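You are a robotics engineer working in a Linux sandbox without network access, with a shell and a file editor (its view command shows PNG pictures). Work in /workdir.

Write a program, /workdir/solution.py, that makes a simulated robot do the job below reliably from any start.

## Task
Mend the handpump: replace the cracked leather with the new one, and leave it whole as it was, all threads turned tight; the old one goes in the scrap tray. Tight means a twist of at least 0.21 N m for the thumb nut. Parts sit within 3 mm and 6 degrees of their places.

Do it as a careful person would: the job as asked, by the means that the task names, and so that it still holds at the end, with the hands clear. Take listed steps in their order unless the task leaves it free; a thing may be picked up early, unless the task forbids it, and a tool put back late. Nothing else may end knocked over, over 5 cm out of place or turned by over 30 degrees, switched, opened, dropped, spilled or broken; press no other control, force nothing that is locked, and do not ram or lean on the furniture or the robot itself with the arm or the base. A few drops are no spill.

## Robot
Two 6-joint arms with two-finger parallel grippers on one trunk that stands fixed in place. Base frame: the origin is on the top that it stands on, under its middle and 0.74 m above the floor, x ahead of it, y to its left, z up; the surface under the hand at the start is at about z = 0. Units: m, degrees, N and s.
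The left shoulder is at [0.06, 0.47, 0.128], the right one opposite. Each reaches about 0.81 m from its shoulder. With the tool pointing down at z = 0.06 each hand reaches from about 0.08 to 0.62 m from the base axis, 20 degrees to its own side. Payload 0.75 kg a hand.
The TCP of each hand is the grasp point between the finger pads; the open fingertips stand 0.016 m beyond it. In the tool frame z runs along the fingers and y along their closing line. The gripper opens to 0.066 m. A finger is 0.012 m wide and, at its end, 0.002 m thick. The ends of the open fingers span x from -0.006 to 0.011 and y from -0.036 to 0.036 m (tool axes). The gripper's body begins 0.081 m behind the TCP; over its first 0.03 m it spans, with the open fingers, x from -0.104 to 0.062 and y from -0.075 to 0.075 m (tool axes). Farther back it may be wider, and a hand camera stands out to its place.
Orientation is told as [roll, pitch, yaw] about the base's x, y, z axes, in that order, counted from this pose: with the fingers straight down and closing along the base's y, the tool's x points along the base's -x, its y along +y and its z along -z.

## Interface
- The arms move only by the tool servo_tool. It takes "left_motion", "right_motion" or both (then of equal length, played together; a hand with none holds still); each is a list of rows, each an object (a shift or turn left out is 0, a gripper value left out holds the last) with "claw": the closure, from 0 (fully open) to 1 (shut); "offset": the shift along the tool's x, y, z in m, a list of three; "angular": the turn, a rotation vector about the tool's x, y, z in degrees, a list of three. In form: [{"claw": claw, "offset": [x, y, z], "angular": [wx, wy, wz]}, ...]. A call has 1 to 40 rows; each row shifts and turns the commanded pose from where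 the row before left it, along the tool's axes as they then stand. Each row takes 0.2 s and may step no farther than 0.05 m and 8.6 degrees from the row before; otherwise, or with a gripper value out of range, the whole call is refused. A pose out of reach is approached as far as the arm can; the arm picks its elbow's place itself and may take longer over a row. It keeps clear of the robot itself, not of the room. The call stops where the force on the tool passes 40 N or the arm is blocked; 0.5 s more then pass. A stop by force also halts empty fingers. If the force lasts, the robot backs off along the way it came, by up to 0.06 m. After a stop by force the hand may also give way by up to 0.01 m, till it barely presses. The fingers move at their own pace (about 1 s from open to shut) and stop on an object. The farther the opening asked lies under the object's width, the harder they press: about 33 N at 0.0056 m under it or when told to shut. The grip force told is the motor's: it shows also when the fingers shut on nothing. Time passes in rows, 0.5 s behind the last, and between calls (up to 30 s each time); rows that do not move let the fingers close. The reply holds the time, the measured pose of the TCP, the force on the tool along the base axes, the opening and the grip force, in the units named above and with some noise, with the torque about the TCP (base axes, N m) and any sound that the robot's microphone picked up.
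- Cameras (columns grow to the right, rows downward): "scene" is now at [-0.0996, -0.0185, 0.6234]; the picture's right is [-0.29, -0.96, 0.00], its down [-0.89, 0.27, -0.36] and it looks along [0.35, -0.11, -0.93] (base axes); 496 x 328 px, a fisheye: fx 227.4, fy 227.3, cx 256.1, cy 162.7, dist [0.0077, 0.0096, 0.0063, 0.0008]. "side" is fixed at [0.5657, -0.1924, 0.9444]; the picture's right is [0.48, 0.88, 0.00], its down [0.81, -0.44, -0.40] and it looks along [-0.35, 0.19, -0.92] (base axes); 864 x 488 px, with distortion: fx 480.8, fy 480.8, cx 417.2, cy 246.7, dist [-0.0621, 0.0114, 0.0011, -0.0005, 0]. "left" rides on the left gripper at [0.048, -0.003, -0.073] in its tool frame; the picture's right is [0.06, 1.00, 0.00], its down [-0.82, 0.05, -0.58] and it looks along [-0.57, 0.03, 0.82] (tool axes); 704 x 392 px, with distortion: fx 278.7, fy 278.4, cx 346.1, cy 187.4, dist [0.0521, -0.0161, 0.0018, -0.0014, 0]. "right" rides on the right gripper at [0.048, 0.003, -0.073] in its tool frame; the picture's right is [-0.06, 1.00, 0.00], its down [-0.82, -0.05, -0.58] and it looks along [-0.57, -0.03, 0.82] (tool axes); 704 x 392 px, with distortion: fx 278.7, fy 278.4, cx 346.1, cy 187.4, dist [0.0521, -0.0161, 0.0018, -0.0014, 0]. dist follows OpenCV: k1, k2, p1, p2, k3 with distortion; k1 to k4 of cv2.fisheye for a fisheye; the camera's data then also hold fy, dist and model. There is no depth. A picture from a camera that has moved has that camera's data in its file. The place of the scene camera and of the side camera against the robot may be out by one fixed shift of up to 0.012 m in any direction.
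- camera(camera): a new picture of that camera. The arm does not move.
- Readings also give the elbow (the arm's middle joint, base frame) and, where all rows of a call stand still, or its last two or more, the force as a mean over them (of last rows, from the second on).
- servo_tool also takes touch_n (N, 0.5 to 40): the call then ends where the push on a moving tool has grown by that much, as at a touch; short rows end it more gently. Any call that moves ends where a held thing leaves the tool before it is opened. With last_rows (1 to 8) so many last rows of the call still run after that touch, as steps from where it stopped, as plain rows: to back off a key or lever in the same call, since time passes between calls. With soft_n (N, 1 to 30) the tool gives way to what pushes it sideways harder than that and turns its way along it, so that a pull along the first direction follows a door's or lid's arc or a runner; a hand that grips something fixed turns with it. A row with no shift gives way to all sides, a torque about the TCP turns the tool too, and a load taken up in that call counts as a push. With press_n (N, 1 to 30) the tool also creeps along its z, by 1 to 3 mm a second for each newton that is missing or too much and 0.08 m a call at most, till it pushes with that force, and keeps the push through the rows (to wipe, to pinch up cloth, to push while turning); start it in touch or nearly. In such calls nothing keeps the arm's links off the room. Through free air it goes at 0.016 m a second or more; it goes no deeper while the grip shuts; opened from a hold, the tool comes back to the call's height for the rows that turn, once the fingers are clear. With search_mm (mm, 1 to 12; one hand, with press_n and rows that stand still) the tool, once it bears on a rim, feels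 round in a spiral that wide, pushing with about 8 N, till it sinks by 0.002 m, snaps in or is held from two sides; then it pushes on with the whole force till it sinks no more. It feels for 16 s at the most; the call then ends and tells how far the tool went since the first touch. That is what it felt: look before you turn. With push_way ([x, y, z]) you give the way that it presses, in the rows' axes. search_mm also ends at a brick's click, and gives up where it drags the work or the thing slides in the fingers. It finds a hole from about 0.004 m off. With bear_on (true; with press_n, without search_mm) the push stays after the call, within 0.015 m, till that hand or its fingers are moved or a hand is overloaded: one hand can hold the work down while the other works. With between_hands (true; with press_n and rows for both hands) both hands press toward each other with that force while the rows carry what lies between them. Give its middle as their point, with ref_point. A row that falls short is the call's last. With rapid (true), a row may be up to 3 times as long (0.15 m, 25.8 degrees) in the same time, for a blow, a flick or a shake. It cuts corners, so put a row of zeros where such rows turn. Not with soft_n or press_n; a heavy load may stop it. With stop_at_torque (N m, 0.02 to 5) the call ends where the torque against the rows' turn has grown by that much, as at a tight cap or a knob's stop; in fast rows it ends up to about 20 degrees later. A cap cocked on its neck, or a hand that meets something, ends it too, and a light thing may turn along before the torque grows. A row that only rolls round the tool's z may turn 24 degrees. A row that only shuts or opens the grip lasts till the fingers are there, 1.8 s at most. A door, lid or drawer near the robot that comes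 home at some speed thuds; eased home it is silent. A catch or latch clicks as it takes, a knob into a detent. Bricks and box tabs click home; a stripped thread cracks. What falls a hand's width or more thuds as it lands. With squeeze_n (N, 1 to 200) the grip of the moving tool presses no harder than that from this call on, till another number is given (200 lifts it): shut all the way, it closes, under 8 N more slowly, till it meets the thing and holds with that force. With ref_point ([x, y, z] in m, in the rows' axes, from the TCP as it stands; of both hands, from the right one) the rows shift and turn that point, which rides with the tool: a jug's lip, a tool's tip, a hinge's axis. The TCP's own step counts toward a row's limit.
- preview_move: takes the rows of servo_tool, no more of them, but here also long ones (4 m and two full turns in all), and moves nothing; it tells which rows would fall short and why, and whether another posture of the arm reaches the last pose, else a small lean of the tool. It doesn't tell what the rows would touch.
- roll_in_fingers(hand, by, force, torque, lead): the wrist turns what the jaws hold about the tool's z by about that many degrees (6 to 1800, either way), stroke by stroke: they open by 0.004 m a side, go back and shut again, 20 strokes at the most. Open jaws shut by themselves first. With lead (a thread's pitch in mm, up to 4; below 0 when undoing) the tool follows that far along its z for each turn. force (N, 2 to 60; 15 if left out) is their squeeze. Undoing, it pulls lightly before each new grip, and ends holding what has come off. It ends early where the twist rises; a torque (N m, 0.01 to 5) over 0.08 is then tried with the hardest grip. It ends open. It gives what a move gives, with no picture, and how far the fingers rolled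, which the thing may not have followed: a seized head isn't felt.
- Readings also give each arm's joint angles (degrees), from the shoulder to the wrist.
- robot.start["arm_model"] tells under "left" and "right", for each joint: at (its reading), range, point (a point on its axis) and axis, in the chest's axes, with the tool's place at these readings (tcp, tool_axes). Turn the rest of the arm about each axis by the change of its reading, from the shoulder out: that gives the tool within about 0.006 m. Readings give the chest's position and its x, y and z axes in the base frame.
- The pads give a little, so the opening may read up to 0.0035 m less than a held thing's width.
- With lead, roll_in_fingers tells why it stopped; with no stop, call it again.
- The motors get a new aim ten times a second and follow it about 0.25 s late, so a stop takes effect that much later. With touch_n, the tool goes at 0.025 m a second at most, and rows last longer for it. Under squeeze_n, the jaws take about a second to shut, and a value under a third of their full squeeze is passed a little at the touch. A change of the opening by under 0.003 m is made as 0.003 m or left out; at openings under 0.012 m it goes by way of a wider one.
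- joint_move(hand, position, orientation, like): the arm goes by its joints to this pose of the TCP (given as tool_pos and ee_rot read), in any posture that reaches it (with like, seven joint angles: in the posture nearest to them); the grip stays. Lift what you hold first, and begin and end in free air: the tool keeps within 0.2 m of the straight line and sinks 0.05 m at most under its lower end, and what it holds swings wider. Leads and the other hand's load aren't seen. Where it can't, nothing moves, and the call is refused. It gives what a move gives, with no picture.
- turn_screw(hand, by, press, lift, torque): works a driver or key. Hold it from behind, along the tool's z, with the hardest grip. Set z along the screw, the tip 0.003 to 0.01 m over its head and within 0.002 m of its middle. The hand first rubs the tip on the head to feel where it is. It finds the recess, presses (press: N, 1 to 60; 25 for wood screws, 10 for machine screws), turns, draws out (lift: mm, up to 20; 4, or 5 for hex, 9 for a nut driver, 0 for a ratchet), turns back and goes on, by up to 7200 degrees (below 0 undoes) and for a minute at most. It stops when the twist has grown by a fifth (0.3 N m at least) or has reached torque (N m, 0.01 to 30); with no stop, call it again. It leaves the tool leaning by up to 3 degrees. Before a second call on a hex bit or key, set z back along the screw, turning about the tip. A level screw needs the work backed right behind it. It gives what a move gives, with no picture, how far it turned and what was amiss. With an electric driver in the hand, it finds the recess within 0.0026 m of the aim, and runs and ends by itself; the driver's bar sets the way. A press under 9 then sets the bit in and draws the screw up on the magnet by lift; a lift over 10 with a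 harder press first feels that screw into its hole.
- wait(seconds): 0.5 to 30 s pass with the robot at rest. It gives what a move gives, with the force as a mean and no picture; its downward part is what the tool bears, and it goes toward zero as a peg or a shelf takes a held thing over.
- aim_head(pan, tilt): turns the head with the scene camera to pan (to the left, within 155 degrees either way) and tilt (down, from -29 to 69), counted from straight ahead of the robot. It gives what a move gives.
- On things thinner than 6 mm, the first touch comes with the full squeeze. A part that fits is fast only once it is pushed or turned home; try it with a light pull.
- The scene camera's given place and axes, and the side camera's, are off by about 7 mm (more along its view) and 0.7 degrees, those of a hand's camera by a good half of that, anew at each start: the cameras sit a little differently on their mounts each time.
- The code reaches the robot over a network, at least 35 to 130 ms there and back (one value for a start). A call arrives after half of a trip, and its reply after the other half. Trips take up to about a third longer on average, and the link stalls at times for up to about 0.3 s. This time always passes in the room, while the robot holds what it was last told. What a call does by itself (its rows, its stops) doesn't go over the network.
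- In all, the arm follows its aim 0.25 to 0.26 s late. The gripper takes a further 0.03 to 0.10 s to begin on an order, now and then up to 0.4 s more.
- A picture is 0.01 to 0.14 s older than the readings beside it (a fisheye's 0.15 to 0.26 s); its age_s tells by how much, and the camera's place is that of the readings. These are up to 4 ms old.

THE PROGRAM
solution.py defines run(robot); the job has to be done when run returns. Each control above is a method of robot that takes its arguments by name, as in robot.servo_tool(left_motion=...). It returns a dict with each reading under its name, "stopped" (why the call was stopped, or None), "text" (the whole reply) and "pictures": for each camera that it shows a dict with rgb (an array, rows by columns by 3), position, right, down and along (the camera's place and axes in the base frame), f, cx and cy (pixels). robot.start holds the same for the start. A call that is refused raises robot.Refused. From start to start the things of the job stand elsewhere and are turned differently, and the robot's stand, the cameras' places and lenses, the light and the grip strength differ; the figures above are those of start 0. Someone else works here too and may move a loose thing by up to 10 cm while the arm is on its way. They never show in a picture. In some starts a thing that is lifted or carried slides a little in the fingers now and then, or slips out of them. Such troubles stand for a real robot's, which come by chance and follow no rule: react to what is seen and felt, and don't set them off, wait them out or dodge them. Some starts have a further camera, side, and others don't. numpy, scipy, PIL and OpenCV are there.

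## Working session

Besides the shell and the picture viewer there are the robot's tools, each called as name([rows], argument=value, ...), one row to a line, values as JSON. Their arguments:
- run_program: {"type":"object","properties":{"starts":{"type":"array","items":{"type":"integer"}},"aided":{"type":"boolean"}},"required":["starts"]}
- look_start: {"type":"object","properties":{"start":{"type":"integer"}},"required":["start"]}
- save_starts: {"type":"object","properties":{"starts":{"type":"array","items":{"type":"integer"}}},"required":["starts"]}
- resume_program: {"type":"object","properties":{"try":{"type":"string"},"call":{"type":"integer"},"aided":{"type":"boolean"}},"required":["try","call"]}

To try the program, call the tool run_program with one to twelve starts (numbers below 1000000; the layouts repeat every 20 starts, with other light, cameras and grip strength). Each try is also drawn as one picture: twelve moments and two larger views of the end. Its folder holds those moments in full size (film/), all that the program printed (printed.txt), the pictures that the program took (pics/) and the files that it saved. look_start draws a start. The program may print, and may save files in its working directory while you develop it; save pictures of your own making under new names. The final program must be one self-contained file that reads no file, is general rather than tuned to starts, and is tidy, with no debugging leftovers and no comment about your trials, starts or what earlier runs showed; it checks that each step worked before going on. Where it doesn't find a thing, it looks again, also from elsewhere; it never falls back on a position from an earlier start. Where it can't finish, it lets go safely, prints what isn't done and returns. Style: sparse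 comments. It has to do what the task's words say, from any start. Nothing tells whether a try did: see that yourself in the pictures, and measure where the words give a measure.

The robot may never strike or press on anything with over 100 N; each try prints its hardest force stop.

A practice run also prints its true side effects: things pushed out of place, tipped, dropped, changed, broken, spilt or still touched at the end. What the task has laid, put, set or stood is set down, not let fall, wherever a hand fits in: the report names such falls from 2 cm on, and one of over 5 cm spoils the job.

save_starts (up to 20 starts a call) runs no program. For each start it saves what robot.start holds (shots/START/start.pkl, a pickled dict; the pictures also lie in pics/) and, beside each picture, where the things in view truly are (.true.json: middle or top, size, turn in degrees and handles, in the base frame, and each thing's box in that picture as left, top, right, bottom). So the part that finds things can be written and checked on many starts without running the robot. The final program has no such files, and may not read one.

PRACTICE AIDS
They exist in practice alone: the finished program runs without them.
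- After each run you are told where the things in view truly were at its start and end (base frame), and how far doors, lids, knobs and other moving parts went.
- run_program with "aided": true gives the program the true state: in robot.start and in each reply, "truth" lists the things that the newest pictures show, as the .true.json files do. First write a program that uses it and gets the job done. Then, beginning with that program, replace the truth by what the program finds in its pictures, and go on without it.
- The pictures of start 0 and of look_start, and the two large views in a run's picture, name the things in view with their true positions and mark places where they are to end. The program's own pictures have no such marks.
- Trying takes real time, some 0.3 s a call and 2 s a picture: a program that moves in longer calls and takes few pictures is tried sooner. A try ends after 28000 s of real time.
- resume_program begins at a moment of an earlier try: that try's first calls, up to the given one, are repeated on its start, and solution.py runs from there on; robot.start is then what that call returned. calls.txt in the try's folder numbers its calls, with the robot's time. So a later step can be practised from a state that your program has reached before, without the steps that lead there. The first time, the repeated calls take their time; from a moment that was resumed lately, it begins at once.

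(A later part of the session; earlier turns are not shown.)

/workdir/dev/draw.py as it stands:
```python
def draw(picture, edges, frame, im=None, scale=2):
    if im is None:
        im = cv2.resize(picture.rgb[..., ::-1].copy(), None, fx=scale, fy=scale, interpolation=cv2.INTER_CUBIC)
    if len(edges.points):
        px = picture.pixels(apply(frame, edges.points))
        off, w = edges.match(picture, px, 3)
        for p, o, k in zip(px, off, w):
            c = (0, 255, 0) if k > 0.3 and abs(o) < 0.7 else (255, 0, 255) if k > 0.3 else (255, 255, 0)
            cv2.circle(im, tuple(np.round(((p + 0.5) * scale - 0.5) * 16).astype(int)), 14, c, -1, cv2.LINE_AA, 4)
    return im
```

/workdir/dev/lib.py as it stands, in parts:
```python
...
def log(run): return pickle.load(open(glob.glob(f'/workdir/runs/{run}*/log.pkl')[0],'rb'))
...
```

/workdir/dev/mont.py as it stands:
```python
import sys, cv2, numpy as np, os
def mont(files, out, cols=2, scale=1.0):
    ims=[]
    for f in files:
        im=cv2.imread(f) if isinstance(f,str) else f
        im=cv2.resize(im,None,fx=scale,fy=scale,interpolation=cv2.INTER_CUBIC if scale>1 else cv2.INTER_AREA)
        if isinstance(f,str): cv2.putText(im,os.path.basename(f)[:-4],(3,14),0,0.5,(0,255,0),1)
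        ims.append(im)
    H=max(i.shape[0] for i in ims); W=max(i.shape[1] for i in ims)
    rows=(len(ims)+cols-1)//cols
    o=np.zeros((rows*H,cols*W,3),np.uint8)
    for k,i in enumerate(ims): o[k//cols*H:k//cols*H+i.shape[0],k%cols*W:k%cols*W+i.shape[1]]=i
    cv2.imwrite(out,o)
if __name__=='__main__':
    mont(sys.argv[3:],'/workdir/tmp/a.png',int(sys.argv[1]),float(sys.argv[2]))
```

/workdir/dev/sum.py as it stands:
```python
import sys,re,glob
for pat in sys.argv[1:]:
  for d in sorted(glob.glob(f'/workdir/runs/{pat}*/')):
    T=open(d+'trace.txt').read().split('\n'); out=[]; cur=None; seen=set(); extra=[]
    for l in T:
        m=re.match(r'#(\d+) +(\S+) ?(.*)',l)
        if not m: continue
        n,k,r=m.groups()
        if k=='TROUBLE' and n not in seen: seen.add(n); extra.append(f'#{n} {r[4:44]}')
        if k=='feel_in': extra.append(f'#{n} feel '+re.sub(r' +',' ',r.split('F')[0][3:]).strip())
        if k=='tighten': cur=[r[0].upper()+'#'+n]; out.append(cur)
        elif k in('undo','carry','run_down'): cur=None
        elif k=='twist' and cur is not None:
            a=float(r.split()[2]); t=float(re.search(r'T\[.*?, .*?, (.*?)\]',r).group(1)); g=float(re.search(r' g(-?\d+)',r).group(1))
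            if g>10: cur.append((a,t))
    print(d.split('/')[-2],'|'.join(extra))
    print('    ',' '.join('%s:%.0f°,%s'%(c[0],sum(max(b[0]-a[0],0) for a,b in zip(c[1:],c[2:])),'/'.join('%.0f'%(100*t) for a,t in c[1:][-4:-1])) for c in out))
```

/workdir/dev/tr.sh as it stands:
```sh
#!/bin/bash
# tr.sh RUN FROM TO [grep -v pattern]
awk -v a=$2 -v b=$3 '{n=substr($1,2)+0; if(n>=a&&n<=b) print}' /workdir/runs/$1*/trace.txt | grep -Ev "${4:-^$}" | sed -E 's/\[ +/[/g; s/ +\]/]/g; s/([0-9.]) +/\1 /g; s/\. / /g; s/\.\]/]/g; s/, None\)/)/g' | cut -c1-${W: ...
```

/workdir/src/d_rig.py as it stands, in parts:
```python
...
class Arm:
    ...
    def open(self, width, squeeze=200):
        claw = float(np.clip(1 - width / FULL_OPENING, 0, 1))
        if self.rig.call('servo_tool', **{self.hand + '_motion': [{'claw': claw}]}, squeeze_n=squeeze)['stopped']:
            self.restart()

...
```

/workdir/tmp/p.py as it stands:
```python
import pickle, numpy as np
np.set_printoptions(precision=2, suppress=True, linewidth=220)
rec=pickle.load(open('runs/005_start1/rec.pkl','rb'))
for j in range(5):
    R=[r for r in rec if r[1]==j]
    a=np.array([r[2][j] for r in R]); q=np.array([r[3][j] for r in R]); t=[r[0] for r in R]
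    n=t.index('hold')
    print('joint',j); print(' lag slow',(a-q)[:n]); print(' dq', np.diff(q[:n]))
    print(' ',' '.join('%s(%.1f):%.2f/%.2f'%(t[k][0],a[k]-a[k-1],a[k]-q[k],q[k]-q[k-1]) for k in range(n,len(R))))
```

run_program(starts=[212,213,214,215,216,217,218,219,220,222,225,226])

```text
start 212: the program ran to its end; ended at 1811 s after 1060 calls; force stops 0; side effects: none; picture: runs/036_start212/film.png
truly, at the start (base frame, m): new leather middle [0.303, -0.173, 0.023], turned -83.0 degrees; pump barrel middle [0.254, 0.0, 0.09], turned -90.0 degrees; thumb nut middle [0.275, 0.064, 0.15], turned -90.0 degrees; thumb nut middle [0.275, -0.064, 0.15], turned -90.0 degrees; lift pump scrap top [0.261, -0.32, 0.004], turned -113.0 degrees; pump plunger middle [0.275, 0.0, 0.117], slid to -0.0 (shut 0.0, open 0.04); peg board middle [0.303, -0.173, 0.012], turned -83.0 degrees; handpump leaflet middle [0.507, -0.144, 0.133], turned -98.0 degrees; scrap tray middle [0.261, -0.32, 0.013], turned -113.0 degrees
truly, at the end (base frame, m): new leather middle [0.275, 0.0, 0.045], turned -16.0 degrees; pump barrel middle [0.254, -0.001, 0.09], turned -90.0 degrees; thumb nut middle [0.275, 0.064, 0.15], turned 158.0 degrees; thumb nut middle [0.275, -0.064, 0.15], turned 38.0 degrees; cracked leather middle [0.26, -0.325, 0.007], turned -166.0 degrees; lift pump scrap top [0.26, -0.323, 0.004], turned -113.0 degrees; scrap tray middle [0.26, -0.323, 0.013], turned -113.0 degrees; peg board middle [0.303, -0.173, 0.012], turned -83.0 degrees; handpump leaflet middle [0.507, -0.144, 0.133], turned -98.0 degrees
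truly, parts that move: pump plunger slides from 0 (shut) to 40 (open) mm: -0 at the start, -0 to 1.4 on the way, -0 at the end
The pump is mended.
calls 1060 pictures 141 cpu 126

start 213: the program ran to its end; ended at 1811 s after 1116 calls; force stops 0; side effects: none; picture: runs/036_start213/film.png
truly, at the start (base frame, m): new leather middle [0.3, -0.222, 0.023], turned -108.0 degrees; pump barrel middle [0.304, 0.0, 0.09], turned -90.0 degrees; thumb nut middle [0.325, 0.064, 0.15], turned -90.0 degrees; thumb nut middle [0.325, -0.064, 0.15], turned -90.0 degrees; lift pump scrap top [0.327, -0.378, 0.004], turned -111.0 degrees; pump plunger middle [0.325, 0.0, 0.117], slid to -0.0 (shut 0.0, open 0.04); peg board middle [0.3, -0.222, 0.012], turned -108.0 degrees; handpump leaflet middle [0.526, -0.296, 0.133], turned -91.0 degrees; scrap tray middle [0.327, -0.378, 0.013], turned -111.0 degrees; enamel mug middle [0.619, 0.557, 0.043], turned 110.0 degrees
truly, at the end (base frame, m): new leather middle [0.325, 0.001, 0.045], turned -165.0 degrees; pump barrel middle [0.304, 0.0, 0.09], turned -90.0 degrees; thumb nut middle [0.325, 0.064, 0.15], turned -158.0 degrees; thumb nut middle [0.325, -0.064, 0.15], turned 6.0 degrees; cracked leather middle [0.33, -0.375, 0.007], turned -152.0 degrees; lift pump scrap top [0.329, -0.374, 0.004], turned -111.0 degrees; scrap tray middle [0.329, -0.374, 0.013], turned -111.0 degrees; peg board middle [0.3, -0.222, 0.012], turned -108.0 degrees; handpump leaflet middle [0.526, -0.296, 0.133], turned -91.0 degrees
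truly, parts that move: pump plunger slides from 0 (shut) to 40 (open) mm: -0 at the start, -0 to 0.9 on the way, -0 at the end
The pump is mended.
calls 1116 pictures 143 cpu 125

start 214: the program ran to its end; ended at 1745 s after 1137 calls; force stops 0; side effects: none; picture: runs/036_start214/film.png
truly, at the start (base frame, m): new leather middle [0.19, -0.099, 0.023], turned -60.0 degrees; pump barrel middle [0.204, 0.1, 0.09], turned -90.0 degrees; thumb nut middle [0.225, 0.164, 0.15], turned -90.0 degrees; thumb nut middle [0.225, 0.036, 0.15], turned -90.0 degrees; lift pump scrap top [0.248, -0.233, 0.004], turned -75.0 degrees; pump plunger middle [0.225, 0.1, 0.117], slid to -0.0 (shut 0.0, open 0.04); handpump leaflet middle [0.46, -0.075, 0.133], turned -97.0 degrees; scrap tray middle [0.248, -0.233, 0.013], turned -75.0 degrees
truly, at the end (base frame, m): new leather middle [0.225, 0.099, 0.045], turned -45.0 degrees; pump barrel middle [0.203, 0.101, 0.09], turned -90.0 degrees; thumb nut middle [0.225, 0.164, 0.15], turned -50.0 degrees; thumb nut middle [0.225, 0.036, 0.15], turned -143.0 degrees; cracked leather middle [0.247, -0.234, 0.007], turned 30.0 degrees; lift pump scrap top [0.248, -0.234, 0.004], turned -75.0 degrees; scrap tray middle [0.248, -0.234, 0.013], turned -75.0 degrees; pump plunger middle [0.225, 0.101, 0.117], slid to -0.0 (shut 0.0, open 0.04)
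truly, parts that move: pump plunger slides from 0 (shut) to 40 (open) mm: -0 at the start, -0 to 1.5 on the way, -0 at the end
The pump is mended.
calls 1137 pictures 151 cpu 135

start 215: the program ran to its end; ended at 1560 s after 994 calls; force stops 0; side effects: none; picture: runs/036_start215/film.png
truly, at the start (base frame, m): new leather middle [0.18, -0.075, 0.023], turned -110.0 degrees; pump barrel middle [0.154, 0.1, 0.09], turned -90.0 degrees; thumb nut middle [0.175, 0.164, 0.15], turned -90.0 degrees; thumb nut middle [0.175, 0.036, 0.15], turned -90.0 degrees; lift pump scrap top [0.172, -0.205, 0.004], turned -172.0 degrees; pump plunger middle [0.175, 0.1, 0.117], slid to -0.0 (shut 0.0, open 0.04); handpump leaflet middle [0.398, -0.128, 0.133], turned -77.0 degrees; peg board middle [0.18, -0.075, 0.012], turned -110.0 degrees; scrap tray middle [0.172, -0.205, 0.013], turned -172.0 degrees
truly, at the end (base frame, m): new leather middle [0.175, 0.099, 0.045], turned -75.0 degrees; pump barrel middle [0.154, 0.1, 0.09], turned -90.0 degrees; thumb nut middle [0.175, 0.164, 0.15], turned 179.0 degrees; thumb nut middle [0.175, 0.036, 0.15], turned -171.0 degrees; cracked leather middle [0.175, -0.206, 0.007], turned 135.0 degrees; lift pump scrap top [0.176, -0.203, 0.004], turned -172.0 degrees; pump plunger middle [0.176, 0.1, 0.117], slid to -0.0 (shut 0.0, open 0.04); scrap tray middle [0.176, -0.203, 0.013], turned -172.0 degrees; handpump leaflet middle [0.398, -0.128, 0.133], turned -77.0 degrees; enamel mug middle [0.469, 0.657, 0.043], turned 110.0 degrees
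truly, parts that move: pump plunger slides from 0 (shut) to 40 (open) mm: -0 at the start, -0 to 1.3 on the way, -0 at the end
The pump is mended.
calls 994 pictures 143 cpu 131

start 216: the program ran to its end; ended at 1727 s after 1120 calls; force stops 0; side effects: none; picture: runs/036_start216/film.png
truly, at the start (base frame, m): new leather middle [0.196, -0.078, 0.023], turned -79.0 degrees; pump barrel middle [0.254, 0.1, 0.09], turned -90.0 degrees; thumb nut middle [0.275, 0.164, 0.15], turned -90.0 degrees; thumb nut middle [0.275, 0.036, 0.15], turned -90.0 degrees; lift pump scrap top [0.236, -0.267, 0.004], turned -97.0 degrees; pump plunger middle [0.275, 0.1, 0.117], slid to -0.0 (shut 0.0, open 0.04); peg board middle [0.196, -0.078, 0.012], turned -79.0 degrees; scrap tray middle [0.236, -0.267, 0.013], turned -97.0 degrees; handpump leaflet middle [0.527, -0.216, 0.133], turned -79.0 degrees
truly, at the end (base frame, m): new leather middle [0.275, 0.1, 0.045], turned 166.0 degrees; pump barrel middle [0.254, 0.099, 0.09], turned -90.0 degrees; thumb nut middle [0.275, 0.164, 0.15], turned -43.0 degrees; thumb nut middle [0.275, 0.036, 0.15], turned 38.0 degrees; cracked leather middle [0.235, -0.27, 0.007], turned -165.0 degrees; lift pump scrap top [0.235, -0.271, 0.004], turned -97.0 degrees; scrap tray middle [0.235, -0.271, 0.013], turned -97.0 degrees; pump plunger middle [0.275, 0.099, 0.117], slid to -0.0 (shut 0.0, open 0.04); handpump leaflet middle [0.527, -0.216, 0.133], turned -79.0 degrees
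truly, parts that move: pump plunger slides from 0 (shut) to 40 (open) mm: -0 at the start, -0 to 1.5 on the way, -0 at the end
Trying again: the left thumb nut slipped out of the fingers
The pump is mended.
calls 1120 pictures 145 cpu 140

start 217: the program ran to its end; ended at 821 s after 504 calls; force stops 0; side effects: none; picture: runs/036_start217/film.png
truly, at the start (base frame, m): new leather middle [0.21, -0.092, 0.023], turned -67.0 degrees; pump barrel middle [0.254, 0.1, 0.09], turned -90.0 degrees; thumb nut middle [0.275, 0.164, 0.15], turned -90.0 degrees; thumb nut middle [0.275, 0.036, 0.15], turned -90.0 degrees; lift pump scrap top [0.27, -0.22, 0.004], turned -103.0 degrees; pump plunger middle [0.275, 0.1, 0.117], slid to -0.0 (shut 0.0, open 0.04); handpump leaflet middle [0.458, -0.272, 0.133], turned -85.0 degrees; scrap tray middle [0.27, -0.22, 0.013], turned -103.0 degrees; peg board middle [0.21, -0.092, 0.012], turned -67.0 degrees
truly, at the end (base frame, m): new leather middle [0.275, 0.1, 0.045], turned -60.0 degrees; valve weight middle [0.379, 0.011, 0.013], turned -98.0 degrees; pump barrel middle [0.416, 0.423, 0.06], turned -90.0 degrees; thumb nut middle [0.359, 0.28, 0.008], turned 29.0 degrees; thumb nut middle [0.096, 0.159, 0.008], turned 4.0 degrees; cracked leather middle [0.27, -0.224, 0.007], turned 16.0 degrees; lift pump scrap top [0.269, -0.225, 0.004], turned -103.0 degrees; pump plunger middle [0.438, 0.423, 0.088], slid to 0.0005 (shut 0.0, open 0.04); handpump leaflet middle [0.458, -0.272, 0.133], turned -85.0 degrees; scrap tray middle [0.269, -0.225, 0.013], turned -103.0 degrees
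truly, parts that move: pump plunger slides from 0 (shut) to 40 (open) mm: -0 at the start, -0 to 0.5 on the way, 0.5 at the end
Trying again: the weight slipped out of the fingers
Trying again: no hand can bring the weight there
Trying again: no hand can bring the weight there
Trying again: no hand can bring the weight there
Trying again: no hand can bring the weight there
Trying again: no hand can bring the weight there
Trying again: no hand can bring the weight there
Trying again: no hand can bring the weight there
Trying again: no hand can bring the weight there
Trying again: no hand can bring the weight there
Stopped: no hand can bring the weight there. Not done: put the weight back; put the barrel back; screw on the left thumb nut; screw on the right thumb nut; tighten the thumb nuts
calls 504 pictures 79 cpu 76

start 218: the program ran to its end; ended at 1838 s after 1173 calls; force stops 0; side effects: none; picture: runs/036_start218/film.png
truly, at the start (base frame, m): new leather middle [0.182, -0.148, 0.023], turned -84.0 degrees; pump barrel middle [0.204, 0.05, 0.09], turned -90.0 degrees; thumb nut middle [0.225, 0.114, 0.15], turned -90.0 degrees; thumb nut middle [0.225, -0.014, 0.15], turned -90.0 degrees; lift pump scrap top [0.256, -0.323, 0.004], turned -94.0 degrees; pump plunger middle [0.225, 0.05, 0.117], slid to -0.0 (shut 0.0, open 0.04); handpump leaflet middle [0.436, -0.113, 0.133], turned -95.0 degrees; peg board middle [0.182, -0.148, 0.012], turned -84.0 degrees; scrap tray middle [0.256, -0.323, 0.013], turned -94.0 degrees
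truly, at the end (base frame, m): new leather middle [0.225, 0.05, 0.045], turned -45.0 degrees; pump barrel middle [0.204, 0.05, 0.09], turned -90.0 degrees; thumb nut middle [0.225, 0.114, 0.15], turned -120.0 degrees; thumb nut middle [0.225, -0.014, 0.15], turned 9.0 degrees; cracked leather middle [0.256, -0.327, 0.007], turned -149.0 degrees; lift pump scrap top [0.257, -0.328, 0.004], turned -94.0 degrees; scrap tray middle [0.257, -0.328, 0.013], turned -94.0 degrees; peg board middle [0.182, -0.148, 0.012], turned -84.0 degrees; pump plunger middle [0.226, 0.05, 0.118], slid to 0.0007 (shut 0.0, open 0.04); handpump leaflet middle [0.436, -0.113, 0.133], turned -95.0 degrees; enamel mug middle [0.519, 0.607, 0.043], turned 110.0 degrees
truly, parts that move: pump plunger slides from 0 (shut) to 40 (open) mm: -0 at the start, -0 to 1.9 on the way, 0.7 at the end
The pump is mended.
calls 1173 pictures 144 cpu 124

start 219: the program ran to its end; ended at 1714 s after 1045 calls; force stops 0; side effects: none; picture: runs/036_start219/film.png
truly, at the start (base frame, m): new leather middle [0.219, -0.192, 0.023], turned -84.0 degrees; pump barrel middle [0.254, 0.0, 0.09], turned -90.0 degrees; thumb nut middle [0.275, 0.064, 0.15], turned -90.0 degrees; thumb nut middle [0.275, -0.064, 0.15], turned -90.0 degrees; lift pump scrap top [0.351, -0.188, 0.004], turned -154.0 degrees; pump plunger middle [0.275, 0.0, 0.117], slid to -0.0 (shut 0.0, open 0.04); scrap tray middle [0.351, -0.188, 0.013], turned -154.0 degrees; peg board middle [0.219, -0.192, 0.012], turned -84.0 degrees; handpump leaflet middle [0.55, -0.206, 0.133], turned -86.0 degrees
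truly, at the end (base frame, m): new leather middle [0.275, 0.001, 0.045], turned -31.0 degrees; pump barrel middle [0.253, -0.001, 0.09], turned -91.0 degrees; thumb nut middle [0.276, 0.064, 0.15], turned -137.0 degrees; thumb nut middle [0.275, -0.064, 0.15], turned -12.0 degrees; cracked leather middle [0.349, -0.189, 0.007], turned 149.0 degrees; lift pump scrap top [0.347, -0.19, 0.004], turned -154.0 degrees; peg board middle [0.219, -0.192, 0.012], turned -84.0 degrees; scrap tray middle [0.347, -0.19, 0.013], turned -154.0 degrees; handpump leaflet middle [0.55, -0.206, 0.133], turned -86.0 degrees
truly, parts that move: pump plunger slides from 0 (shut) to 40 (open) mm: -0 at the start, -0 to 1.4 on the way, -0 at the end
Trying again: the left thumb nut slipped out of the fingers
Trying again: the left hand met something at the left thumb nut
The pump is mended.
calls 1045 pictures 140 cpu 147

start 220: the program ran to its end; ended at 530 s after 322 calls; force stops 0; side effects: none; picture: runs/036_start220/film.png
truly, at the start (base frame, m): new leather middle [0.441, -0.168, 0.023], turned -101.0 degrees; pump barrel middle [0.354, 0.05, 0.09], turned -90.0 degrees; thumb nut middle [0.375, 0.114, 0.15], turned -90.0 degrees; thumb nut middle [0.375, -0.014, 0.15], turned -90.0 degrees; lift pump scrap top [0.31, -0.283, 0.004], turned -85.0 degrees; pump plunger middle [0.375, 0.05, 0.117], slid to -0.0 (shut 0.0, open 0.04); scrap tray middle [0.31, -0.283, 0.013], turned -85.0 degrees; peg board middle [0.441, -0.168, 0.012], turned -101.0 degrees; handpump leaflet middle [0.622, -0.105, 0.133], turned -94.0 degrees
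truly, at the end (base frame, m): new leather middle [0.441, -0.168, 0.023], turned -101.0 degrees; pump barrel middle [0.355, 0.05, 0.09], turned -90.0 degrees; thumb nut middle [0.187, 0.099, 0.008], turned -11.0 degrees; thumb nut middle [0.38, -0.017, 0.162], turned 53.0 degrees; lift pump scrap top [0.31, -0.283, 0.004], turned -85.0 degrees; scrap tray middle [0.31, -0.283, 0.013], turned -85.0 degrees
truly, parts that move: pump plunger slides from 0 (shut) to 40 (open) mm: -0 at the start, -0 to -0 on the way, -0 at the end
Trying again: the right thumb nut is not seen where it should be
Trying again: no hand can bring the right thumb nut there
Trying again: no hand can bring the right thumb nut there
Trying again: no hand can bring the right thumb nut there
Trying again: no hand can bring the right thumb nut there
Trying again: no hand can bring the right thumb nut there
Trying again: no hand can bring the right thumb nut there
Trying again: no hand can bring the right thumb nut there
Trying again: no hand can bring the right thumb nut there
Stopped: no hand can bring the right thumb nut there. Not done: take off the right thumb nut; lift off the barrel; take off the weight; lay the cracked leather in the tray; fit the new leather; put the weight back; put the barrel back; screw on the left thumb nut; screw on the right thumb nut; tighten the thumb nuts
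calls 322 pictures 44 cpu 41

start 222: the program ran to its end; ended at 1804 s after 1142 calls; force stops 0; side effects: none; picture: runs/036_start222/film.png
truly, at the start (base frame, m): new leather middle [0.212, -0.077, 0.023], turned -121.0 degrees; pump barrel middle [0.204, 0.1, 0.09], turned -90.0 degrees; thumb nut middle [0.225, 0.164, 0.15], turned -90.0 degrees; thumb nut middle [0.225, 0.036, 0.15], turned -90.0 degrees; lift pump scrap top [0.222, -0.252, 0.004], turned -96.0 degrees; pump plunger middle [0.225, 0.1, 0.117], slid to -0.0 (shut 0.0, open 0.04); handpump leaflet middle [0.44, -0.199, 0.133], turned -104.0 degrees; scrap tray middle [0.222, -0.252, 0.013], turned -96.0 degrees; peg board middle [0.212, -0.077, 0.012], turned -121.0 degrees
truly, at the end (base frame, m): new leather middle [0.225, 0.099, 0.045], turned 16.0 degrees; pump barrel middle [0.205, 0.101, 0.09], turned -90.0 degrees; thumb nut middle [0.225, 0.164, 0.15], turned -177.0 degrees; thumb nut middle [0.225, 0.036, 0.15], turned 179.0 degrees; cracked leather middle [0.221, -0.253, 0.007], turned 31.0 degrees; lift pump scrap top [0.222, -0.252, 0.004], turned -96.0 degrees; scrap tray middle [0.222, -0.252, 0.013], turned -96.0 degrees; pump plunger middle [0.226, 0.101, 0.117], slid to -0.0 (shut 0.0, open 0.04); handpump leaflet middle [0.44, -0.199, 0.133], turned -104.0 degrees
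truly, parts that move: pump plunger slides from 0 (shut) to 40 (open) mm: -0 at the start, -0 to 0.8 on the way, -0 at the end
The pump is mended.
calls 1142 pictures 151 cpu 132

start 225: the program ran to its end; ended at 1720 s after 1075 calls; force stops 0; side effects: none; picture: runs/036_start225/film.png
truly, at the start (base frame, m): new leather middle [0.229, -0.095, 0.023], turned -107.0 degrees; pump barrel middle [0.204, 0.1, 0.09], turned -90.0 degrees; thumb nut middle [0.225, 0.164, 0.15], turned -90.0 degrees; thumb nut middle [0.225, 0.036, 0.15], turned -90.0 degrees; lift pump scrap top [0.115, -0.245, 0.004], turned -96.0 degrees; pump plunger middle [0.225, 0.1, 0.117], slid to -0.0 (shut 0.0, open 0.04); handpump leaflet middle [0.455, -0.055, 0.133], turned -108.0 degrees; peg board middle [0.229, -0.095, 0.012], turned -107.0 degrees; scrap tray middle [0.115, -0.245, 0.013], turned -96.0 degrees
truly, at the end (base frame, m): new leather middle [0.225, 0.099, 0.045], turned -82.0 degrees; pump barrel middle [0.203, 0.101, 0.09], turned -90.0 degrees; thumb nut middle [0.225, 0.164, 0.15], turned -38.0 degrees; thumb nut middle [0.225, 0.036, 0.15], turned -154.0 degrees; cracked leather middle [0.114, -0.251, 0.007], turned -165.0 degrees; lift pump scrap top [0.114, -0.25, 0.004], turned -96.0 degrees; pump plunger middle [0.225, 0.101, 0.117], slid to -0.0 (shut 0.0, open 0.04); scrap tray middle [0.114, -0.25, 0.013], turned -96.0 degrees
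truly, parts that move: pump plunger slides from 0 (shut) to 40 (open) mm: -0 at the start, -0 to 0.9 on the way, -0 at the end
Trying again: the barrel slipped out of the fingers
The pump is mended.
calls 1075 pictures 145 cpu 139

start 226: the program ran to its end; ended at 1975 s after 1226 calls; force stops 0; side effects: none; picture: runs/036_start226/film.png
truly, at the start (base frame, m): new leather middle [0.419, -0.126, 0.023], turned -76.0 degrees; pump barrel middle [0.354, 0.05, 0.09], turned -90.0 degrees; thumb nut middle [0.375, 0.114, 0.15], turned -90.0 degrees; thumb nut middle [0.375, -0.014, 0.15], turned -90.0 degrees; lift pump scrap top [0.317, -0.278, 0.004], turned -102.0 degrees; pump plunger middle [0.375, 0.05, 0.117], slid to -0.0 (shut 0.0, open 0.04); peg board middle [0.419, -0.126, 0.012], turned -76.0 degrees; scrap tray middle [0.317, -0.278, 0.013], turned -102.0 degrees; handpump leaflet middle [0.637, -0.142, 0.133], turned -82.0 degrees
truly, at the end (base frame, m): new leather middle [0.375, 0.051, 0.045], turned -91.0 degrees; pump barrel middle [0.353, 0.05, 0.09], turned -90.0 degrees; thumb nut middle [0.375, 0.114, 0.15], turned -41.0 degrees; thumb nut middle [0.375, -0.014, 0.15], turned 130.0 degrees; cracked leather middle [0.316, -0.281, 0.007], turned -164.0 degrees; lift pump scrap top [0.316, -0.283, 0.004], turned -102.0 degrees; scrap tray middle [0.316, -0.283, 0.013], turned -102.0 degrees; pump plunger middle [0.375, 0.05, 0.117], slid to -0.0 (shut 0.0, open 0.04)
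truly, parts that move: pump plunger slides from 0 (shut) to 40 (open) mm: -0 at the start, -0 to 2.9 on the way, -0 at the end
The pump is mended.
calls 1226 pictures 147 cpu 134
```

```bash
cd /workdir && python3 dev/sum.py 036 | cut -c1-260; grep -n "TROUBLE" runs/036_start217/trace.txt | head -3; grep -n "TROUBLE" runs/036_start220/trace.txt | head -3
```

```text
036_start212 
     R#882:238°,30/32/4 L#943:110°,31/29/35 R#985:53°,23/28/32 L#1033:4°,22/40/38
036_start213 
     R#915:261°,26/27/-3 L#989:222°,-3/38/53 R#1047:19°,30/32/40 L#1086:13°,4/52/60
036_start214 #624 feel [ 1.4 0.2 28.6]
     R#969:164°,23/34/1 L#1023:115°,28/36/40 R#1066:42°,26/35/39 L#1106:20°,29/35/38
036_start215 
     R#839:164°,24/27/0 L#885:204°,33/32/33 R#941:11°,33/32/35 L#969:4°,31/43/35
036_start216 #675 left thumb nut slipped out of the finger|#860 feel [ 0.4 -63.5 148.4]
     R#945:200°,26/28/8 L#1004:103°,27/29/38 R#1049:44°,25/29/30 L#1090:14°,25/32/37
036_start217 #360 weight slipped out of the fingers|#500 and can bring the weight there|#501 and can bring the weight there
     
036_start218 
     R#878:602°,23/27/-4 L#1019:208°,10/43/44 R#1074:26°,30/37/39 L#1112:26°,32/31/35 R#1147:3°,22/42/41
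036_start219 #672 left thumb nut slipped out of the finger|#747 left hand met something at the left thum
     R#880:249°,25/28/4 L#948:16°,1/42/56 R#975:83°,28/31/38 L#1014:16°,-1/62/63
036_start220 #316 right thumb nut is not seen where it sho|#320 and can bring the right thumb nut there
     
036_start222 #612 feel [ 1.1 -1. 35.4]|#616 feel [ 0.1 -0.8 27.7]|#873 feel [ -0.1 -63.5 147.9]
     R#959:164°,24/29/-6 L#1024:206°,21/42/48 R#1083:19°,31/34/36 L#1117:6°,41/34/32
036_start225 #568 barrel slipped out of the fingers|#633 feel [ 1.7 -2.5 29.8]
     R#893:312°,22/28/-8 L#971:130°,33/26/38 R#1014:29°,31/30/38 L#1045:13°,32/36/43
036_start226 
     R#1009:362°,27/29/-1 L#1091:292°,28/34/44 R#1165:5°,25/35/41 L#1199:4°,36/41/35
371:#360   TROUBLE the weight slipped out of the fingers
372:#360  TROUBLE the weight slipped out of the fingers
531:#500  TROUBLE no hand can bring the weight there
332:#316   TROUBLE the right thumb nut is not seen where it should be
333:#316  TROUBLE the right thumb nut is not seen where it should be
425:#320  TROUBLE no hand can bring the right thumb nut there
```

```bash
cd /workdir && W=170 dev/tr.sh 036_start220 275 322 'learn|drive' | cut -c1-190 | head -70
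```

```text
#275 twist -122 -> -120.9 aim -122.0 F[-1.0, 0.0, 0.6] T[0.05, 0.08, -0.04] w28.2 g32 None
#276 open 0.046 F[3.4, 5.5, 2.0] T[-0.08, 0.13, 0.0] w46.2 g0
#276 settle 0 [-0.3 -0.1 1.4 0.2 0.3 -0]
#277 twist 122 -> 122.3 aim 122.0 F[-0.8, -1.0, -2.9] T[0.09, 0.02, 0.02] w46.2 g0 None
#284 settle 7 [0.2 0.2 0.3 0.1 0.2 -0.1]
#285 fit right thumb nut s0.63 n62 u0.5 d [-0.2 -0.1 0.8 0 -0 0] at [-1 -64.3 148.2] tilt 0.0 
#285 fit right thumb nut s0.63 n62 u0.2 d [-0.2 -0.1 0.8 0.1 0 -0] at [-1 -64.3 148.2] tilt 0.1 
#285 settle 0 [0.1 0.2 0.9 0.1 0.3 -0]
#286 open 0 F[-3.9, -7.3, -4.8] T[0.11, -0.2, 0.02] w28.5 g33
#287 twist 92 -> 93.0 aim 92.0 F[9.4, 11.8, 8.6] T[-0.35, 0.29, -0.08] w28.3 g33 None
#288 twist -122 -> -120.8 aim -122.0 F[6.1, 10.6, 8.4] T[-0.11, 0.16, 0.0] w28.2 g33 None
#289 open 0.046 F[-4.1, -5.0, -3.0] T[0.15, -0.05, -0.01] w46.2 g0
#292 settle 3 [0.2 0.4 -0.5 -0.2 -0 -0]
#293 twist 122 -> 122.0 aim 122.0 F[5.6, 8.5, 3.4] T[-0.12, 0.06, 0.02] w46.2 g0 None
#294 settle 1 [0.3 -0.5 -0.8 -0.1 -0.1 0.1]
#295 fit right thumb nut s0.64 n63 u0.4 d [0.1 -0.1 0.7 0 0 0] at [-0.9 -64.3 148.9] tilt 0.1 
#295 settle 0 [0.3 -0.3 -0.2 -0.1 -0.1 -0]
#296 open 0 F[3.7, 6.3, 11.5] T[-0.21, 0.16, 0.0] w28.3 g33
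#297 twist 92 -> 92.9 aim 92.0 F[-4.4, -5.0, 2.5] T[0.1, 0.03, -0.02] w28.3 g33 None
#298 twist -122 -> -120.8 aim -122.0 F[4.8, 7.1, 13.0] T[-0.3, 0.15, 0.0] w28.3 g33 None
#299 open 0.046 F[-5.1, -7.0, -3.2] T[0.0, -0.01, -0.02] w46.3 g0
#299 settle 0 [-0.9 -0.2 0.1 -0.1 0.2 0.1]
#300 twist 122 -> 122.1 aim 122.0 F[-1.9, -4.3, -2.2] T[0.13, -0.07, 0.03] w46.3 g0 None
#301 settle 1 [-0 0.8 -0.8 0.1 0.2 0.5]
#302 fit right thumb nut s0.64 n62 u0.3 d [-0.3 0 -0 -0 -0.1 -0] at [-1.1 -64.3 148.9] tilt 0.1 
#302 settle 0 [-0.1 0.7 -0.7 0.1 0.2 0]
#303 open 0 F[4.6, 8.1, 0.1] T[0.02, -0.07, -0.03] w28.7 g33
#304 twist 92 -> 93.0 aim 92.0 F[7.6, 12.3, 3.1] T[-0.15, 0.06, -0.05] w28.7 g33 None
#305 twist -122 -> -120.4 aim -122.0 F[7.3, 10.4, 7.0] T[-0.13, 0.11, 0.01] w28.7 g33 None
#306 open 0.046 F[-0.2, -0.5, -1.5] T[0.03, 0.04, 0.01] w45.7 g0
#307 settle 1 [0.9 -0.4 0.2 -0.2 0.2 -0]
#308 twist -110 -> -109.9 aim -110.0 F[-2.6, -3.7, -3.5] T[0.05, -0.08, 0.0] w45.7 g0 None
#310 settle 2 [-0.4 -0.5 2.4 0.1 -0 0.1]
#310 carry right thumb nut aside t=488
#310 plan aside ('right', 'lean 15', array([-108.6, -188.6,    0]))
#310 take right thumb nut right [-2.4 -2.4 20.6] t=488
#311 open 0.046 F[-4.1, -6.8, -3.9] T[0.11, -0.15, 0.0] w45.7 g0
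#314 settle 0 [0.3 0.5 0.5 0.2 -0.2 -0.3]
#315 fit right thumb nut s0.07 n5 u0.4 d [0.1 0.1 0.7 -0 0 -0] at [-1 -64.2 149.5] tilt 0.0 
#315 fit right thumb nut s0.04 n2 u0.0 d [0 -0 -0 0 0 0] at [-1.1 -64.3 148.9] tilt 0.0 
#316 fit right thumb nut s0.08 n5 u0.3 d [0 0.1 0.5 -0 0 -0] at [-1.1 -64.1 149.4] tilt 0.0 
#316 fit right thumb nut s0.06 n3 u0.1 d [0.1 -0.1 -0 0 0 0] at [-1 -64.4 148.8] tilt 0.1 
#316 TROUBLE the right thumb nut is not seen where it should be
#316 TROUBLE the right thumb nut is not seen where it should be
#316 seek right thumb nut t=500
#316 scan right thumb nut  1 t=500
#319 open 0.066 F[5.3, 4.5, 2.1] T[-0.02, 0.02, 0.02] w65.7 g0
#320 fit right thumb nut s0.13 n5 u0.2 d [0.7 0.2 0 -0 0.1 -0.2] at [-0.4 -64.1 148.9] tilt 0.1 
#320 fit right thumb nut s0.19 n6 u0.4 d [0.6 -0.4 -1.1 0.2 0.3 0.1] at [-0.5 -64.7 135.8] tilt 0.4 
#320 fit right thumb nut s0.00 n0 u0.0 d [0 0 0 0 0 0] at [-1.1 -64.3 124.9] tilt 0.0 
#320 fit right thumb nut s0.21 n2 u0.3 d [0.6 0.3 0.4 -0.1 0.1 -0] at [-0.5 -63.9 113.3] tilt 0.1 
#320 fit right thumb nut s0.23 n4 u0.4 d [-1 0.1 0.5 0 -0.3 -0.1] at [-2.1 -64.2 101.4] tilt 0.3 
#320 fit right thumb nut s0.04 n0 u0.2 d [0.3 0.3 0.4 -0.1 0.1 -0] at [-0.8 -64 89.2] tilt 0.1 
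#320 fit right thumb nut s0.00 n0 u0.0 d [0 -0 -0 0 0 -0] at [-1.1 -64.3 76.9] tilt 0.0 
#320 fit right thumb nut s0.00 n0 u0.0 d [-0 0 0 -0 -0 -0] at [-1.1 -64.3 64.9] tilt 0.0 
#320 fit right thumb nut s0.09 n2 u0.2 d [0.2 -0.9 -0.3 0.4 0 0.1] at [40.3 -48.6 16.9] tilt 0.4 
#320 fit right thumb nut s0.00 n0 u0.0 d [0 0 0 0 0 0] at [29.8 -51.3 32] tilt 90.0 
#320 fit right thumb nut s0.00 n0 u0.0 d [0 0 0 0 0 0] at [31.1 -56.3 32] tilt 90.0 
#320 fit right thumb nut s0.03 n0 u0.0 d [0.1 -0.1 -0 -0 0 -0.1] at [34.8 -60 32] tilt 90.0 
#320 fit right thumb nut s0.00 n0 u0.0 d [0 0 0 0 0 0] at [39.6 -61.3 32] tilt 90.0 
#320 fit right thumb nut s0.07 n0 u0.0 d [-0.2 0.1 0 -0 -0 -0] at [44.4 -60 32.1] tilt 90.0 
#320 fit right thumb nut s0.00 n0 u0.0 d [0 0 0 0 0 0] at [48.3 -56.5 32] tilt 90.0 
#320 fit right thumb nut s0.00 n0 u0.0 d [0 0 0 0 0 0] at [49.6 -51.5 32] tilt 90.0 
#320 fit right thumb nut s0.07 n1 u0.2 d [0.5 -0.7 -0.2 0.1 -0.2 0.8] at [48.9 -47.2 31.8] tilt 89.8 
#320 fit right thumb nut s0.07 n2 u0.2 d [0.9 -0.1 -0 0.1 0 0.6] at [45.7 -43 32] tilt 90.0 
#320 fit right thumb nut s0.07 n1 u0.4 d [-1.4 0.9 0.3 -0.6 -0 -2.5] at [38.5 -40.6 32.3] tilt 89.4 
#320 fit right thumb nut s0.01 n0 u0.1 d [-0.1 0.2 0.1 -0.2 -0.1 -0.1] at [34.7 -42.6 32.1] tilt 89.8 
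#320 fit right thumb nut s0.03 n0 u0.1 d [0.2 -0 -0 0.1 0.3 0.3] at [31.4 -46.4 32] tilt 89.7 
#320 fit right thumb nut s0.00 n0 u0.0 d [0 -0 -0 0 0 -0] at [33.1 -50.7 22.8] tilt 42.0 
#320 fit right thumb nut s0.05 n1 u0.3 d [-1.1 0.5 0.2 -0.3 -0.9 0.9] at [32.8 -53.5 22.9] tilt 41.4 
```

```bash
cd /workdir && cat dev/p.py; ls runs/036_start220/pics | tail -8; W=170 dev/tr.sh 036_start220 320 322 'learn|drive|s0\.[0-3]' | cut -c1-190 | head -20; tail -22 runs/036_start220/calls.txt | cut -c1-160
```

```text
exec(open('/workdir/dev/lib.py').read())
# p.py RUN COLS SCALE k[:crop]...   (env D=1 draws the model)
run,cols,scale=sys.argv[1],int(sys.argv[2]),float(sys.argv[3]); ims=[]
SH={'pump':BASE,'barrel':barrel_shape(0),'left thumb nut':NUT,'right thumb nut':NUT,'weight':WEIGHT,'cracked leather':leather_shape('cracked'),'new leather':leather_shape('leather'),'peg board':PEG_BOARD,'scrap tray':TRAY,'leaflet':LEAFLET,'mug':MUG}
for a in sys.argv[4:]:
    r=run
    if '/' in a: r,a=a.split('/')
    k,*crop=a.split(':'); pic,dev=shot(r,int(k))
    im=cv2.resize(pic.rgb[...,::-1].copy(),None,fx=2,fy=2,interpolation=cv2.INTER_CUBIC)
    if os.environ.get('D') and dev:
        B=[(SH[n],inv(dev['cam'])@p) for n,p,lost,_,_ in dev['things'] if not lost]+[(finger_shape(dev['opening']),inv(dev['mount']))]
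        for i,(S,f) in enumerate(B[:-1]): im=draw(pic,Edges(pic,S,f,B[:i]+B[i+1:]),f,im)
    if crop: x0,y0,x1,y1=[2*int(c) for c in crop]; im=im[y0:y1,x0:x1].copy()
    im=cv2.resize(im,None,fx=scale/2,fy=scale/2,interpolation=cv2.INTER_AREA); cv2.putText(im,k,(3,14),0,0.5,(0,255,0),1); ims.append(im)
mont(ims,'/workdir/tmp/a.png',cols,1.0)
341_right.json
341_right.png
355_right.json
355_right.png
356_right.json
356_right.png
360_right.json
360_right.png
#320 fit right thumb nut s0.42 n6 u0.4 d [-1 1.2 0.8 -0.1 -0.1 1] at [5.2 -72.5 157.1] tilt 89.9 
#320 fit right thumb nut s0.45 n7 u0.6 d [-1.2 2.1 1.4 -0.2 -0.4 -0.6] at [10 -70.4 157.6] tilt 89.6 
#320 fit right thumb nut s0.42 n15 u0.5 d [-0.4 1.7 0.6 -2.2 0.8 2] at [2.6 -55.4 147.6] tilt 40.6 
#320 fit right thumb nut s0.56 n21 u0.6 d [-0.5 0.6 1 -0.4 -3.8 -1.4] at [-0 -58.9 147.9] tilt 38.6 
#320 fit right thumb nut s0.52 n13 u0.7 d [1.2 -1.4 -1.1 0.2 2.8 -3.1] at [7.3 -32.3 173.1] tilt 40.6 
#320 carry right thumb nut aside t=508
#320 plan aside None
#320 plan aside None
#320 TROUBLE no hand can bring the right thumb nut there
#320 carry right thumb nut aside t=508
#320 plan aside None
#320 plan aside None
#320 TROUBLE no hand can bring the right thumb nut there
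#320 carry right thumb nut aside t=508
#320 plan aside None
#320 plan aside None
#320 TROUBLE no hand can bring the right thumb nut there
#320 carry right thumb nut aside t=508
#320 plan aside None
#320 plan aside None
301 477.6 s servo_tool
302 477.7 s camera
303 479.1 s servo_tool
304 480.5 s servo_tool
305 483.3 s servo_tool
306 484.2 s servo_tool
307 485.2 s servo_tool
308 486.0 s servo_tool
309 487.2 s servo_tool
310 488.2 s servo_tool
311 490.8 s servo_tool
312 492.0 s joint_move
313 496.1 s servo_tool
314 499.9 s servo_tool
315 500.0 s camera
316 500.6 s camera
317 502.0 s joint_move
318 507.4 s servo_tool
319 508.4 s servo_tool
320 508.4 s camera
321 521.4 s joint_move
322 530.0 s servo_tool
```

```bash
cd /workdir && python3 dev/p.py 036_start220 2 1.0 295 302 315 320
```

```text
(no output)
```

View /workdir/tmp/a.png

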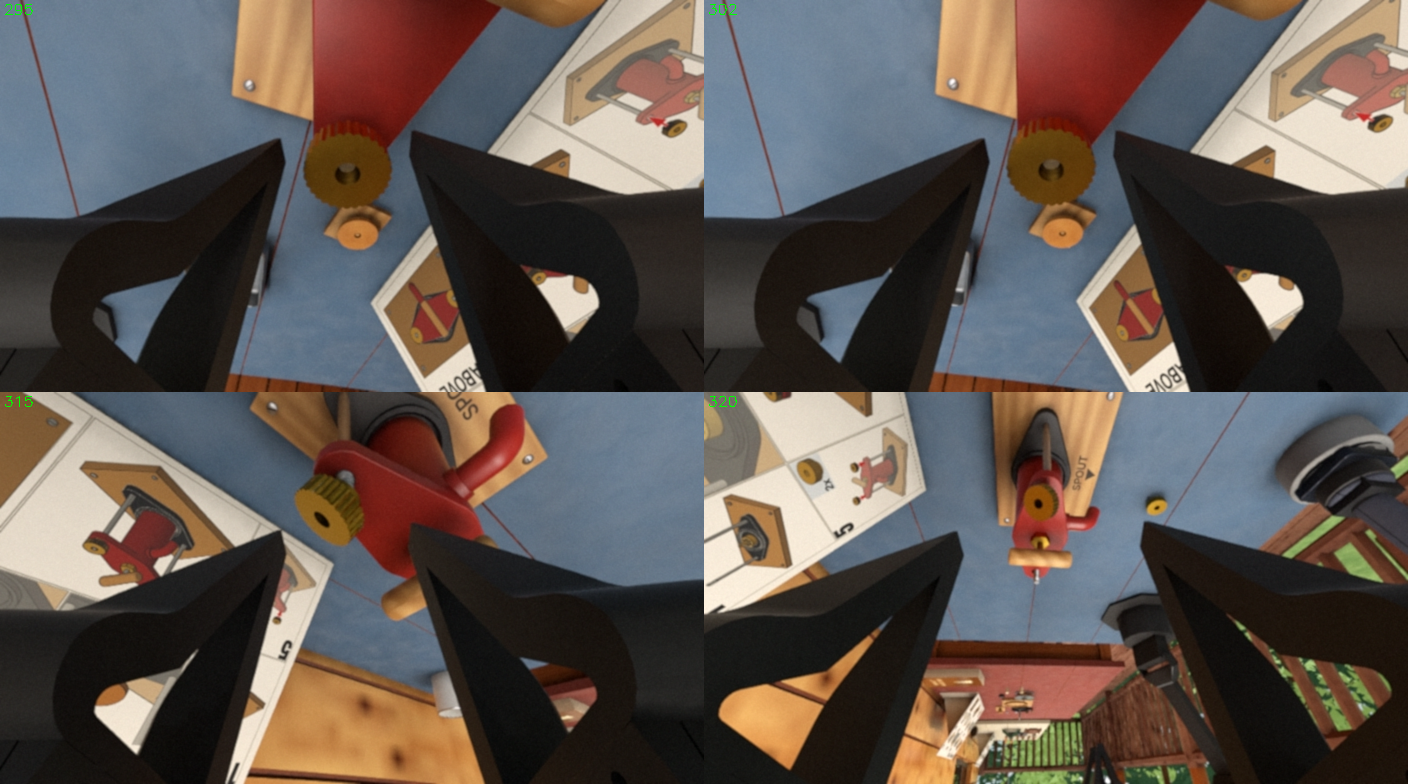

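```bash
cd /workdir && cat tmp/path.py; cat dev/lib.py; python3 - <<'EOF'
import pickle,numpy as np
L=pickle.load(open('runs/036_start220/log.pkl','rb'))
for k in range(300,316):
    n,kw,r=L[k-1]
    if 'right_tool_pos' in r: print(k,n,len(kw.get('right_motion',[])),r['right_tool_pos'],r['right_ee_rot'],r['right_grip_width'],r['right_wrist_force'],[l for l in r['text'].split('\n') if 'sound' in l or 'heard' in l])
EOF
```

```text
exec(open('/workdir/dev/lib.py').read())
def path(run,k0,k1,name='new leather'):
    L=pickle.load(open(glob.glob(f'/workdir/runs/{run}*/log.pkl')[0],'rb'))
    dev=L[k0-1][2]['dev']; h=dev['hand']; P=[p for n,p,*_ in dev['things'] if n==name][0]; B=dev['base']
    def told(r): return B@pose(r[h+'_tool_pos'],Rotation.from_euler('xyz',r[h+'_ee_rot'],degrees=True).as_matrix()@DOWN)
    r0=[r for n,kw,r in L[:k0] if h+'_tool_pos' in r][-1]; T0=told(r0)
    for k in range(k0,k1+1):
        r=L[k-1][2]
        if h+'_tool_pos' not in r: r=r0
        p=told(r)@inv(T0)@P
        print(k,(1e3*p[:3,3]).round(1),'tilt %.1f'%tilt(p),r[h+'_wrist_force'],r[h+'_ft_torque'],np.delete(r[h+'_joint angles'],2),r[h+'_grip_width'])
if __name__=='__main__':
  for a in sys.argv[1:]:
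    run,k0,k1=a.split('/'); print(run); path(run,int(k0),int(k1))
import sys, pickle, json, time, glob, os
for f in sorted(glob.glob('/workdir/src/[a-z]_*.py')): exec(compile(open(f).read(), f, 'exec'))
exec(open('/workdir/dev/draw.py').read())
sys.path.insert(0,'/workdir/dev')
from mont import mont
np.set_printoptions(precision=4, suppress=True, linewidth=170)
def log(run): return pickle.load(open(glob.glob(f'/workdir/runs/{run}*/log.pkl')[0],'rb'))
def mm(g): return (np.asarray(g) * ([1e3, 1e3, 1e3, 1, 1, 1] if len(g) == 6 else 1e3)).round(1)
def view(L,k,tag=None):
    r=L[k][2]; return dict(k=k,pic=Picture(list(r['pictures'].values())[0]),cam=r['cam'].copy(),others=[(finger_shape(r['opening']),inv(r['mount']))],tag=tag)
def bundle(views, model, D, free, rounds=(6,4,3,2,2,2), prior=0.004, sg=(3,1)):
    D=dict(D); D0=dict(D); sg=np.sqrt(np.diag(spread(*sg)))
    for reach in rounds:
        n=len(free); H=np.eye(n)/prior**2; g=np.array([(D0[k]-D[k])/prior**2 for k in free]); parts=[]; rs=[]
        for v in views:
            S=model(D,v['tag']); Sd=[model({**D,k:D[k]+1e-4},v['tag']) for k in free]
            e=Edges(v['pic'],S,inv(v['cam']),v['others'],3.0)
            def pts(SS):
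                P=np.zeros_like(e.points)
                for k in np.unique(e.rows[:,0]).astype(int):
                    m=e.rows[:,0]==k; P[m]=SS[k].at(e.rows[m,1],e.rows[m,2])
                return P
            pr=lambda cam,P:(v['pic'].pixels(apply(inv(cam),P))*e.normals).sum(1)
            b=pr(v['cam'],e.points)
            Jd=np.array([(pr(v['cam'],pts(s))-b)/1e-4 for s in Sd]).T
            Jc=np.array([(pr(nudged(v['cam'],a*sg*.01),e.points)-b)/.01 for a in np.eye(6)]).T
            off,w=e.match(v['pic'],v['pic'].pixels(apply(inv(v['cam']),e.points)),reach)
            w=w/(1+(off/(.35*reach))**2)**2; rs.append(off[w>.2]); v['edges']=e
            A=(Jc.T*w)@Jc+np.eye(6); B=(Jc.T*w)@Jd; a=(Jc.T*w)@off
            H+=(Jd.T*w)@Jd-B.T@np.linalg.solve(A,B); g+=(Jd.T*w)@off-B.T@np.linalg.solve(A,a); parts.append((A,B,a))
        dd=np.linalg.solve(H,g)
        for k,x in zip(free,dd): D[k]+=x
        for v,(A,B,a) in zip(views,parts): v['cam']=nudged(v['cam'],np.linalg.solve(A,a-B@dd)*sg)
    print('rms',np.concatenate(rs).std().round(3),len(np.concatenate(rs)))
    sd=np.sqrt(np.diag(np.linalg.inv(H)))
    print(', '.join('%s=%.2f(%.2f)'%(k,D[k]*1e3,s*1e3) for k,s in zip(free,sd)))
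    return D
def colours(views, model, D):
    """mean picture colour for each colour pair"""
    out={}
    for v in views:
        S=model(D,v['tag']); px=np.stack(np.meshgrid(np.arange(4,700,3.),np.arange(4,388,3.)),-1).reshape(-1,2)
        depth,col,which=cast([(S,inv(v['cam']))]+v['others'],v['pic'].rays(px)); c=v['pic'].colour(px[None])[0]
        for key in np.unique(np.c_[which,col],axis=0):
            m=(np.c_[which,col]==key).all(1)
            if 0<=key[0]<len(S): out.setdefault(tuple(key[1:].astype(int).tolist()),[]).append(np.median(c[m],0))
    names={v:k for k,v in COLOURS.items()}
    for k,c in out.items(): print(names[k],k,np.median(c,0).round(),np.std(c,0).round(),len(c))
def shot(run,k):
    """picture of call k (1-based) with dev data"""
    d=glob.glob(f'/workdir/runs/{run}*/')[0]
    if d not in _L: _L[d]=pickle.load(open(d+'log.pkl','rb'))
    L=_L[d]; r=L[k-1][2]; cam,p=list(r['pictures'].items())[0]
    n=sum(1 for x in L[:k] if x[0]=='camera')
    f=sorted(x for x in glob.glob(d+'pics/*.png') if not os.path.basename(x).startswith('000'))
    f.sort(key=lambda x:int(os.path.basename(x).split('_')[0]))
    return Picture({**p,'rgb':cv2.imread(f[n-1])[...,::-1]}),r.get('dev')
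_L={}
300 servo_tool 13 [0.3727, -0.0068, 0.165] [1.1, 3.9, -66.5] 0.0463 [-1.9, -4.3, -2.2] []
301 servo_tool 2 [0.3722, -0.0088, 0.1727] [1.7, 4.1, -67.0] 0.0463 [9.0, 13.2, 4.5] []
303 servo_tool 1 [0.3725, -0.0095, 0.1721] [1.6, 4.3, -67.1] 0.0287 [4.6, 8.1, 0.1] []
304 servo_tool 3 [0.3725, -0.0094, 0.1761] [3.9, 2.8, -37.4] 0.0287 [7.6, 12.3, 3.1] []
305 servo_tool 11 [0.3724, -0.0095, 0.1815] [-5.4, 0.1, 175.9] 0.0287 [7.3, 10.4, 7.0] []
306 servo_tool 1 [0.3726, -0.0095, 0.1782] [-5.2, 0.1, 176.6] 0.0457 [-0.2, -0.5, -1.5] []
307 servo_tool 2 [0.3708, -0.0081, 0.1821] [-6.4, 0.7, 176.6] 0.0457 [8.6, 12.8, 4.2] []
308 servo_tool 1 [0.3702, -0.0089, 0.189] [-6.7, -0.4, 165.6] 0.0457 [-2.6, -3.7, -3.5] []
309 servo_tool 3 [0.3713, -0.0092, 0.2107] [-8.7, 0.2, 165.2] 0.0457 [-2.9, -3.0, -4.7] []
310 servo_tool 2 [0.3719, -0.0084, 0.2001] [-8.0, 0.0, 165.4] 0.0457 [-1.8, -3.7, -2.3] []
311 servo_tool 1 [0.3718, -0.0089, 0.2029] [-8.1, 0.0, 165.5] 0.0457 [-4.1, -6.8, -3.9] []
312 joint_move 0 [0.3718, -0.0087, 0.203] [-8.2, 0.1, 165.9] 0.0457 [1.7, 2.2, 1.3] []
313 servo_tool 18 [0.362, -0.0228, 0.2883] [-15.9, -14.1, 107.9] 0.0457 [4.1, 6.3, 2.2] []
314 servo_tool 16 [0.3688, -0.0112, 0.2073] [2.7, -16.8, 45.4] 0.0457 [-0.1, -0.5, 2.5] []
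```

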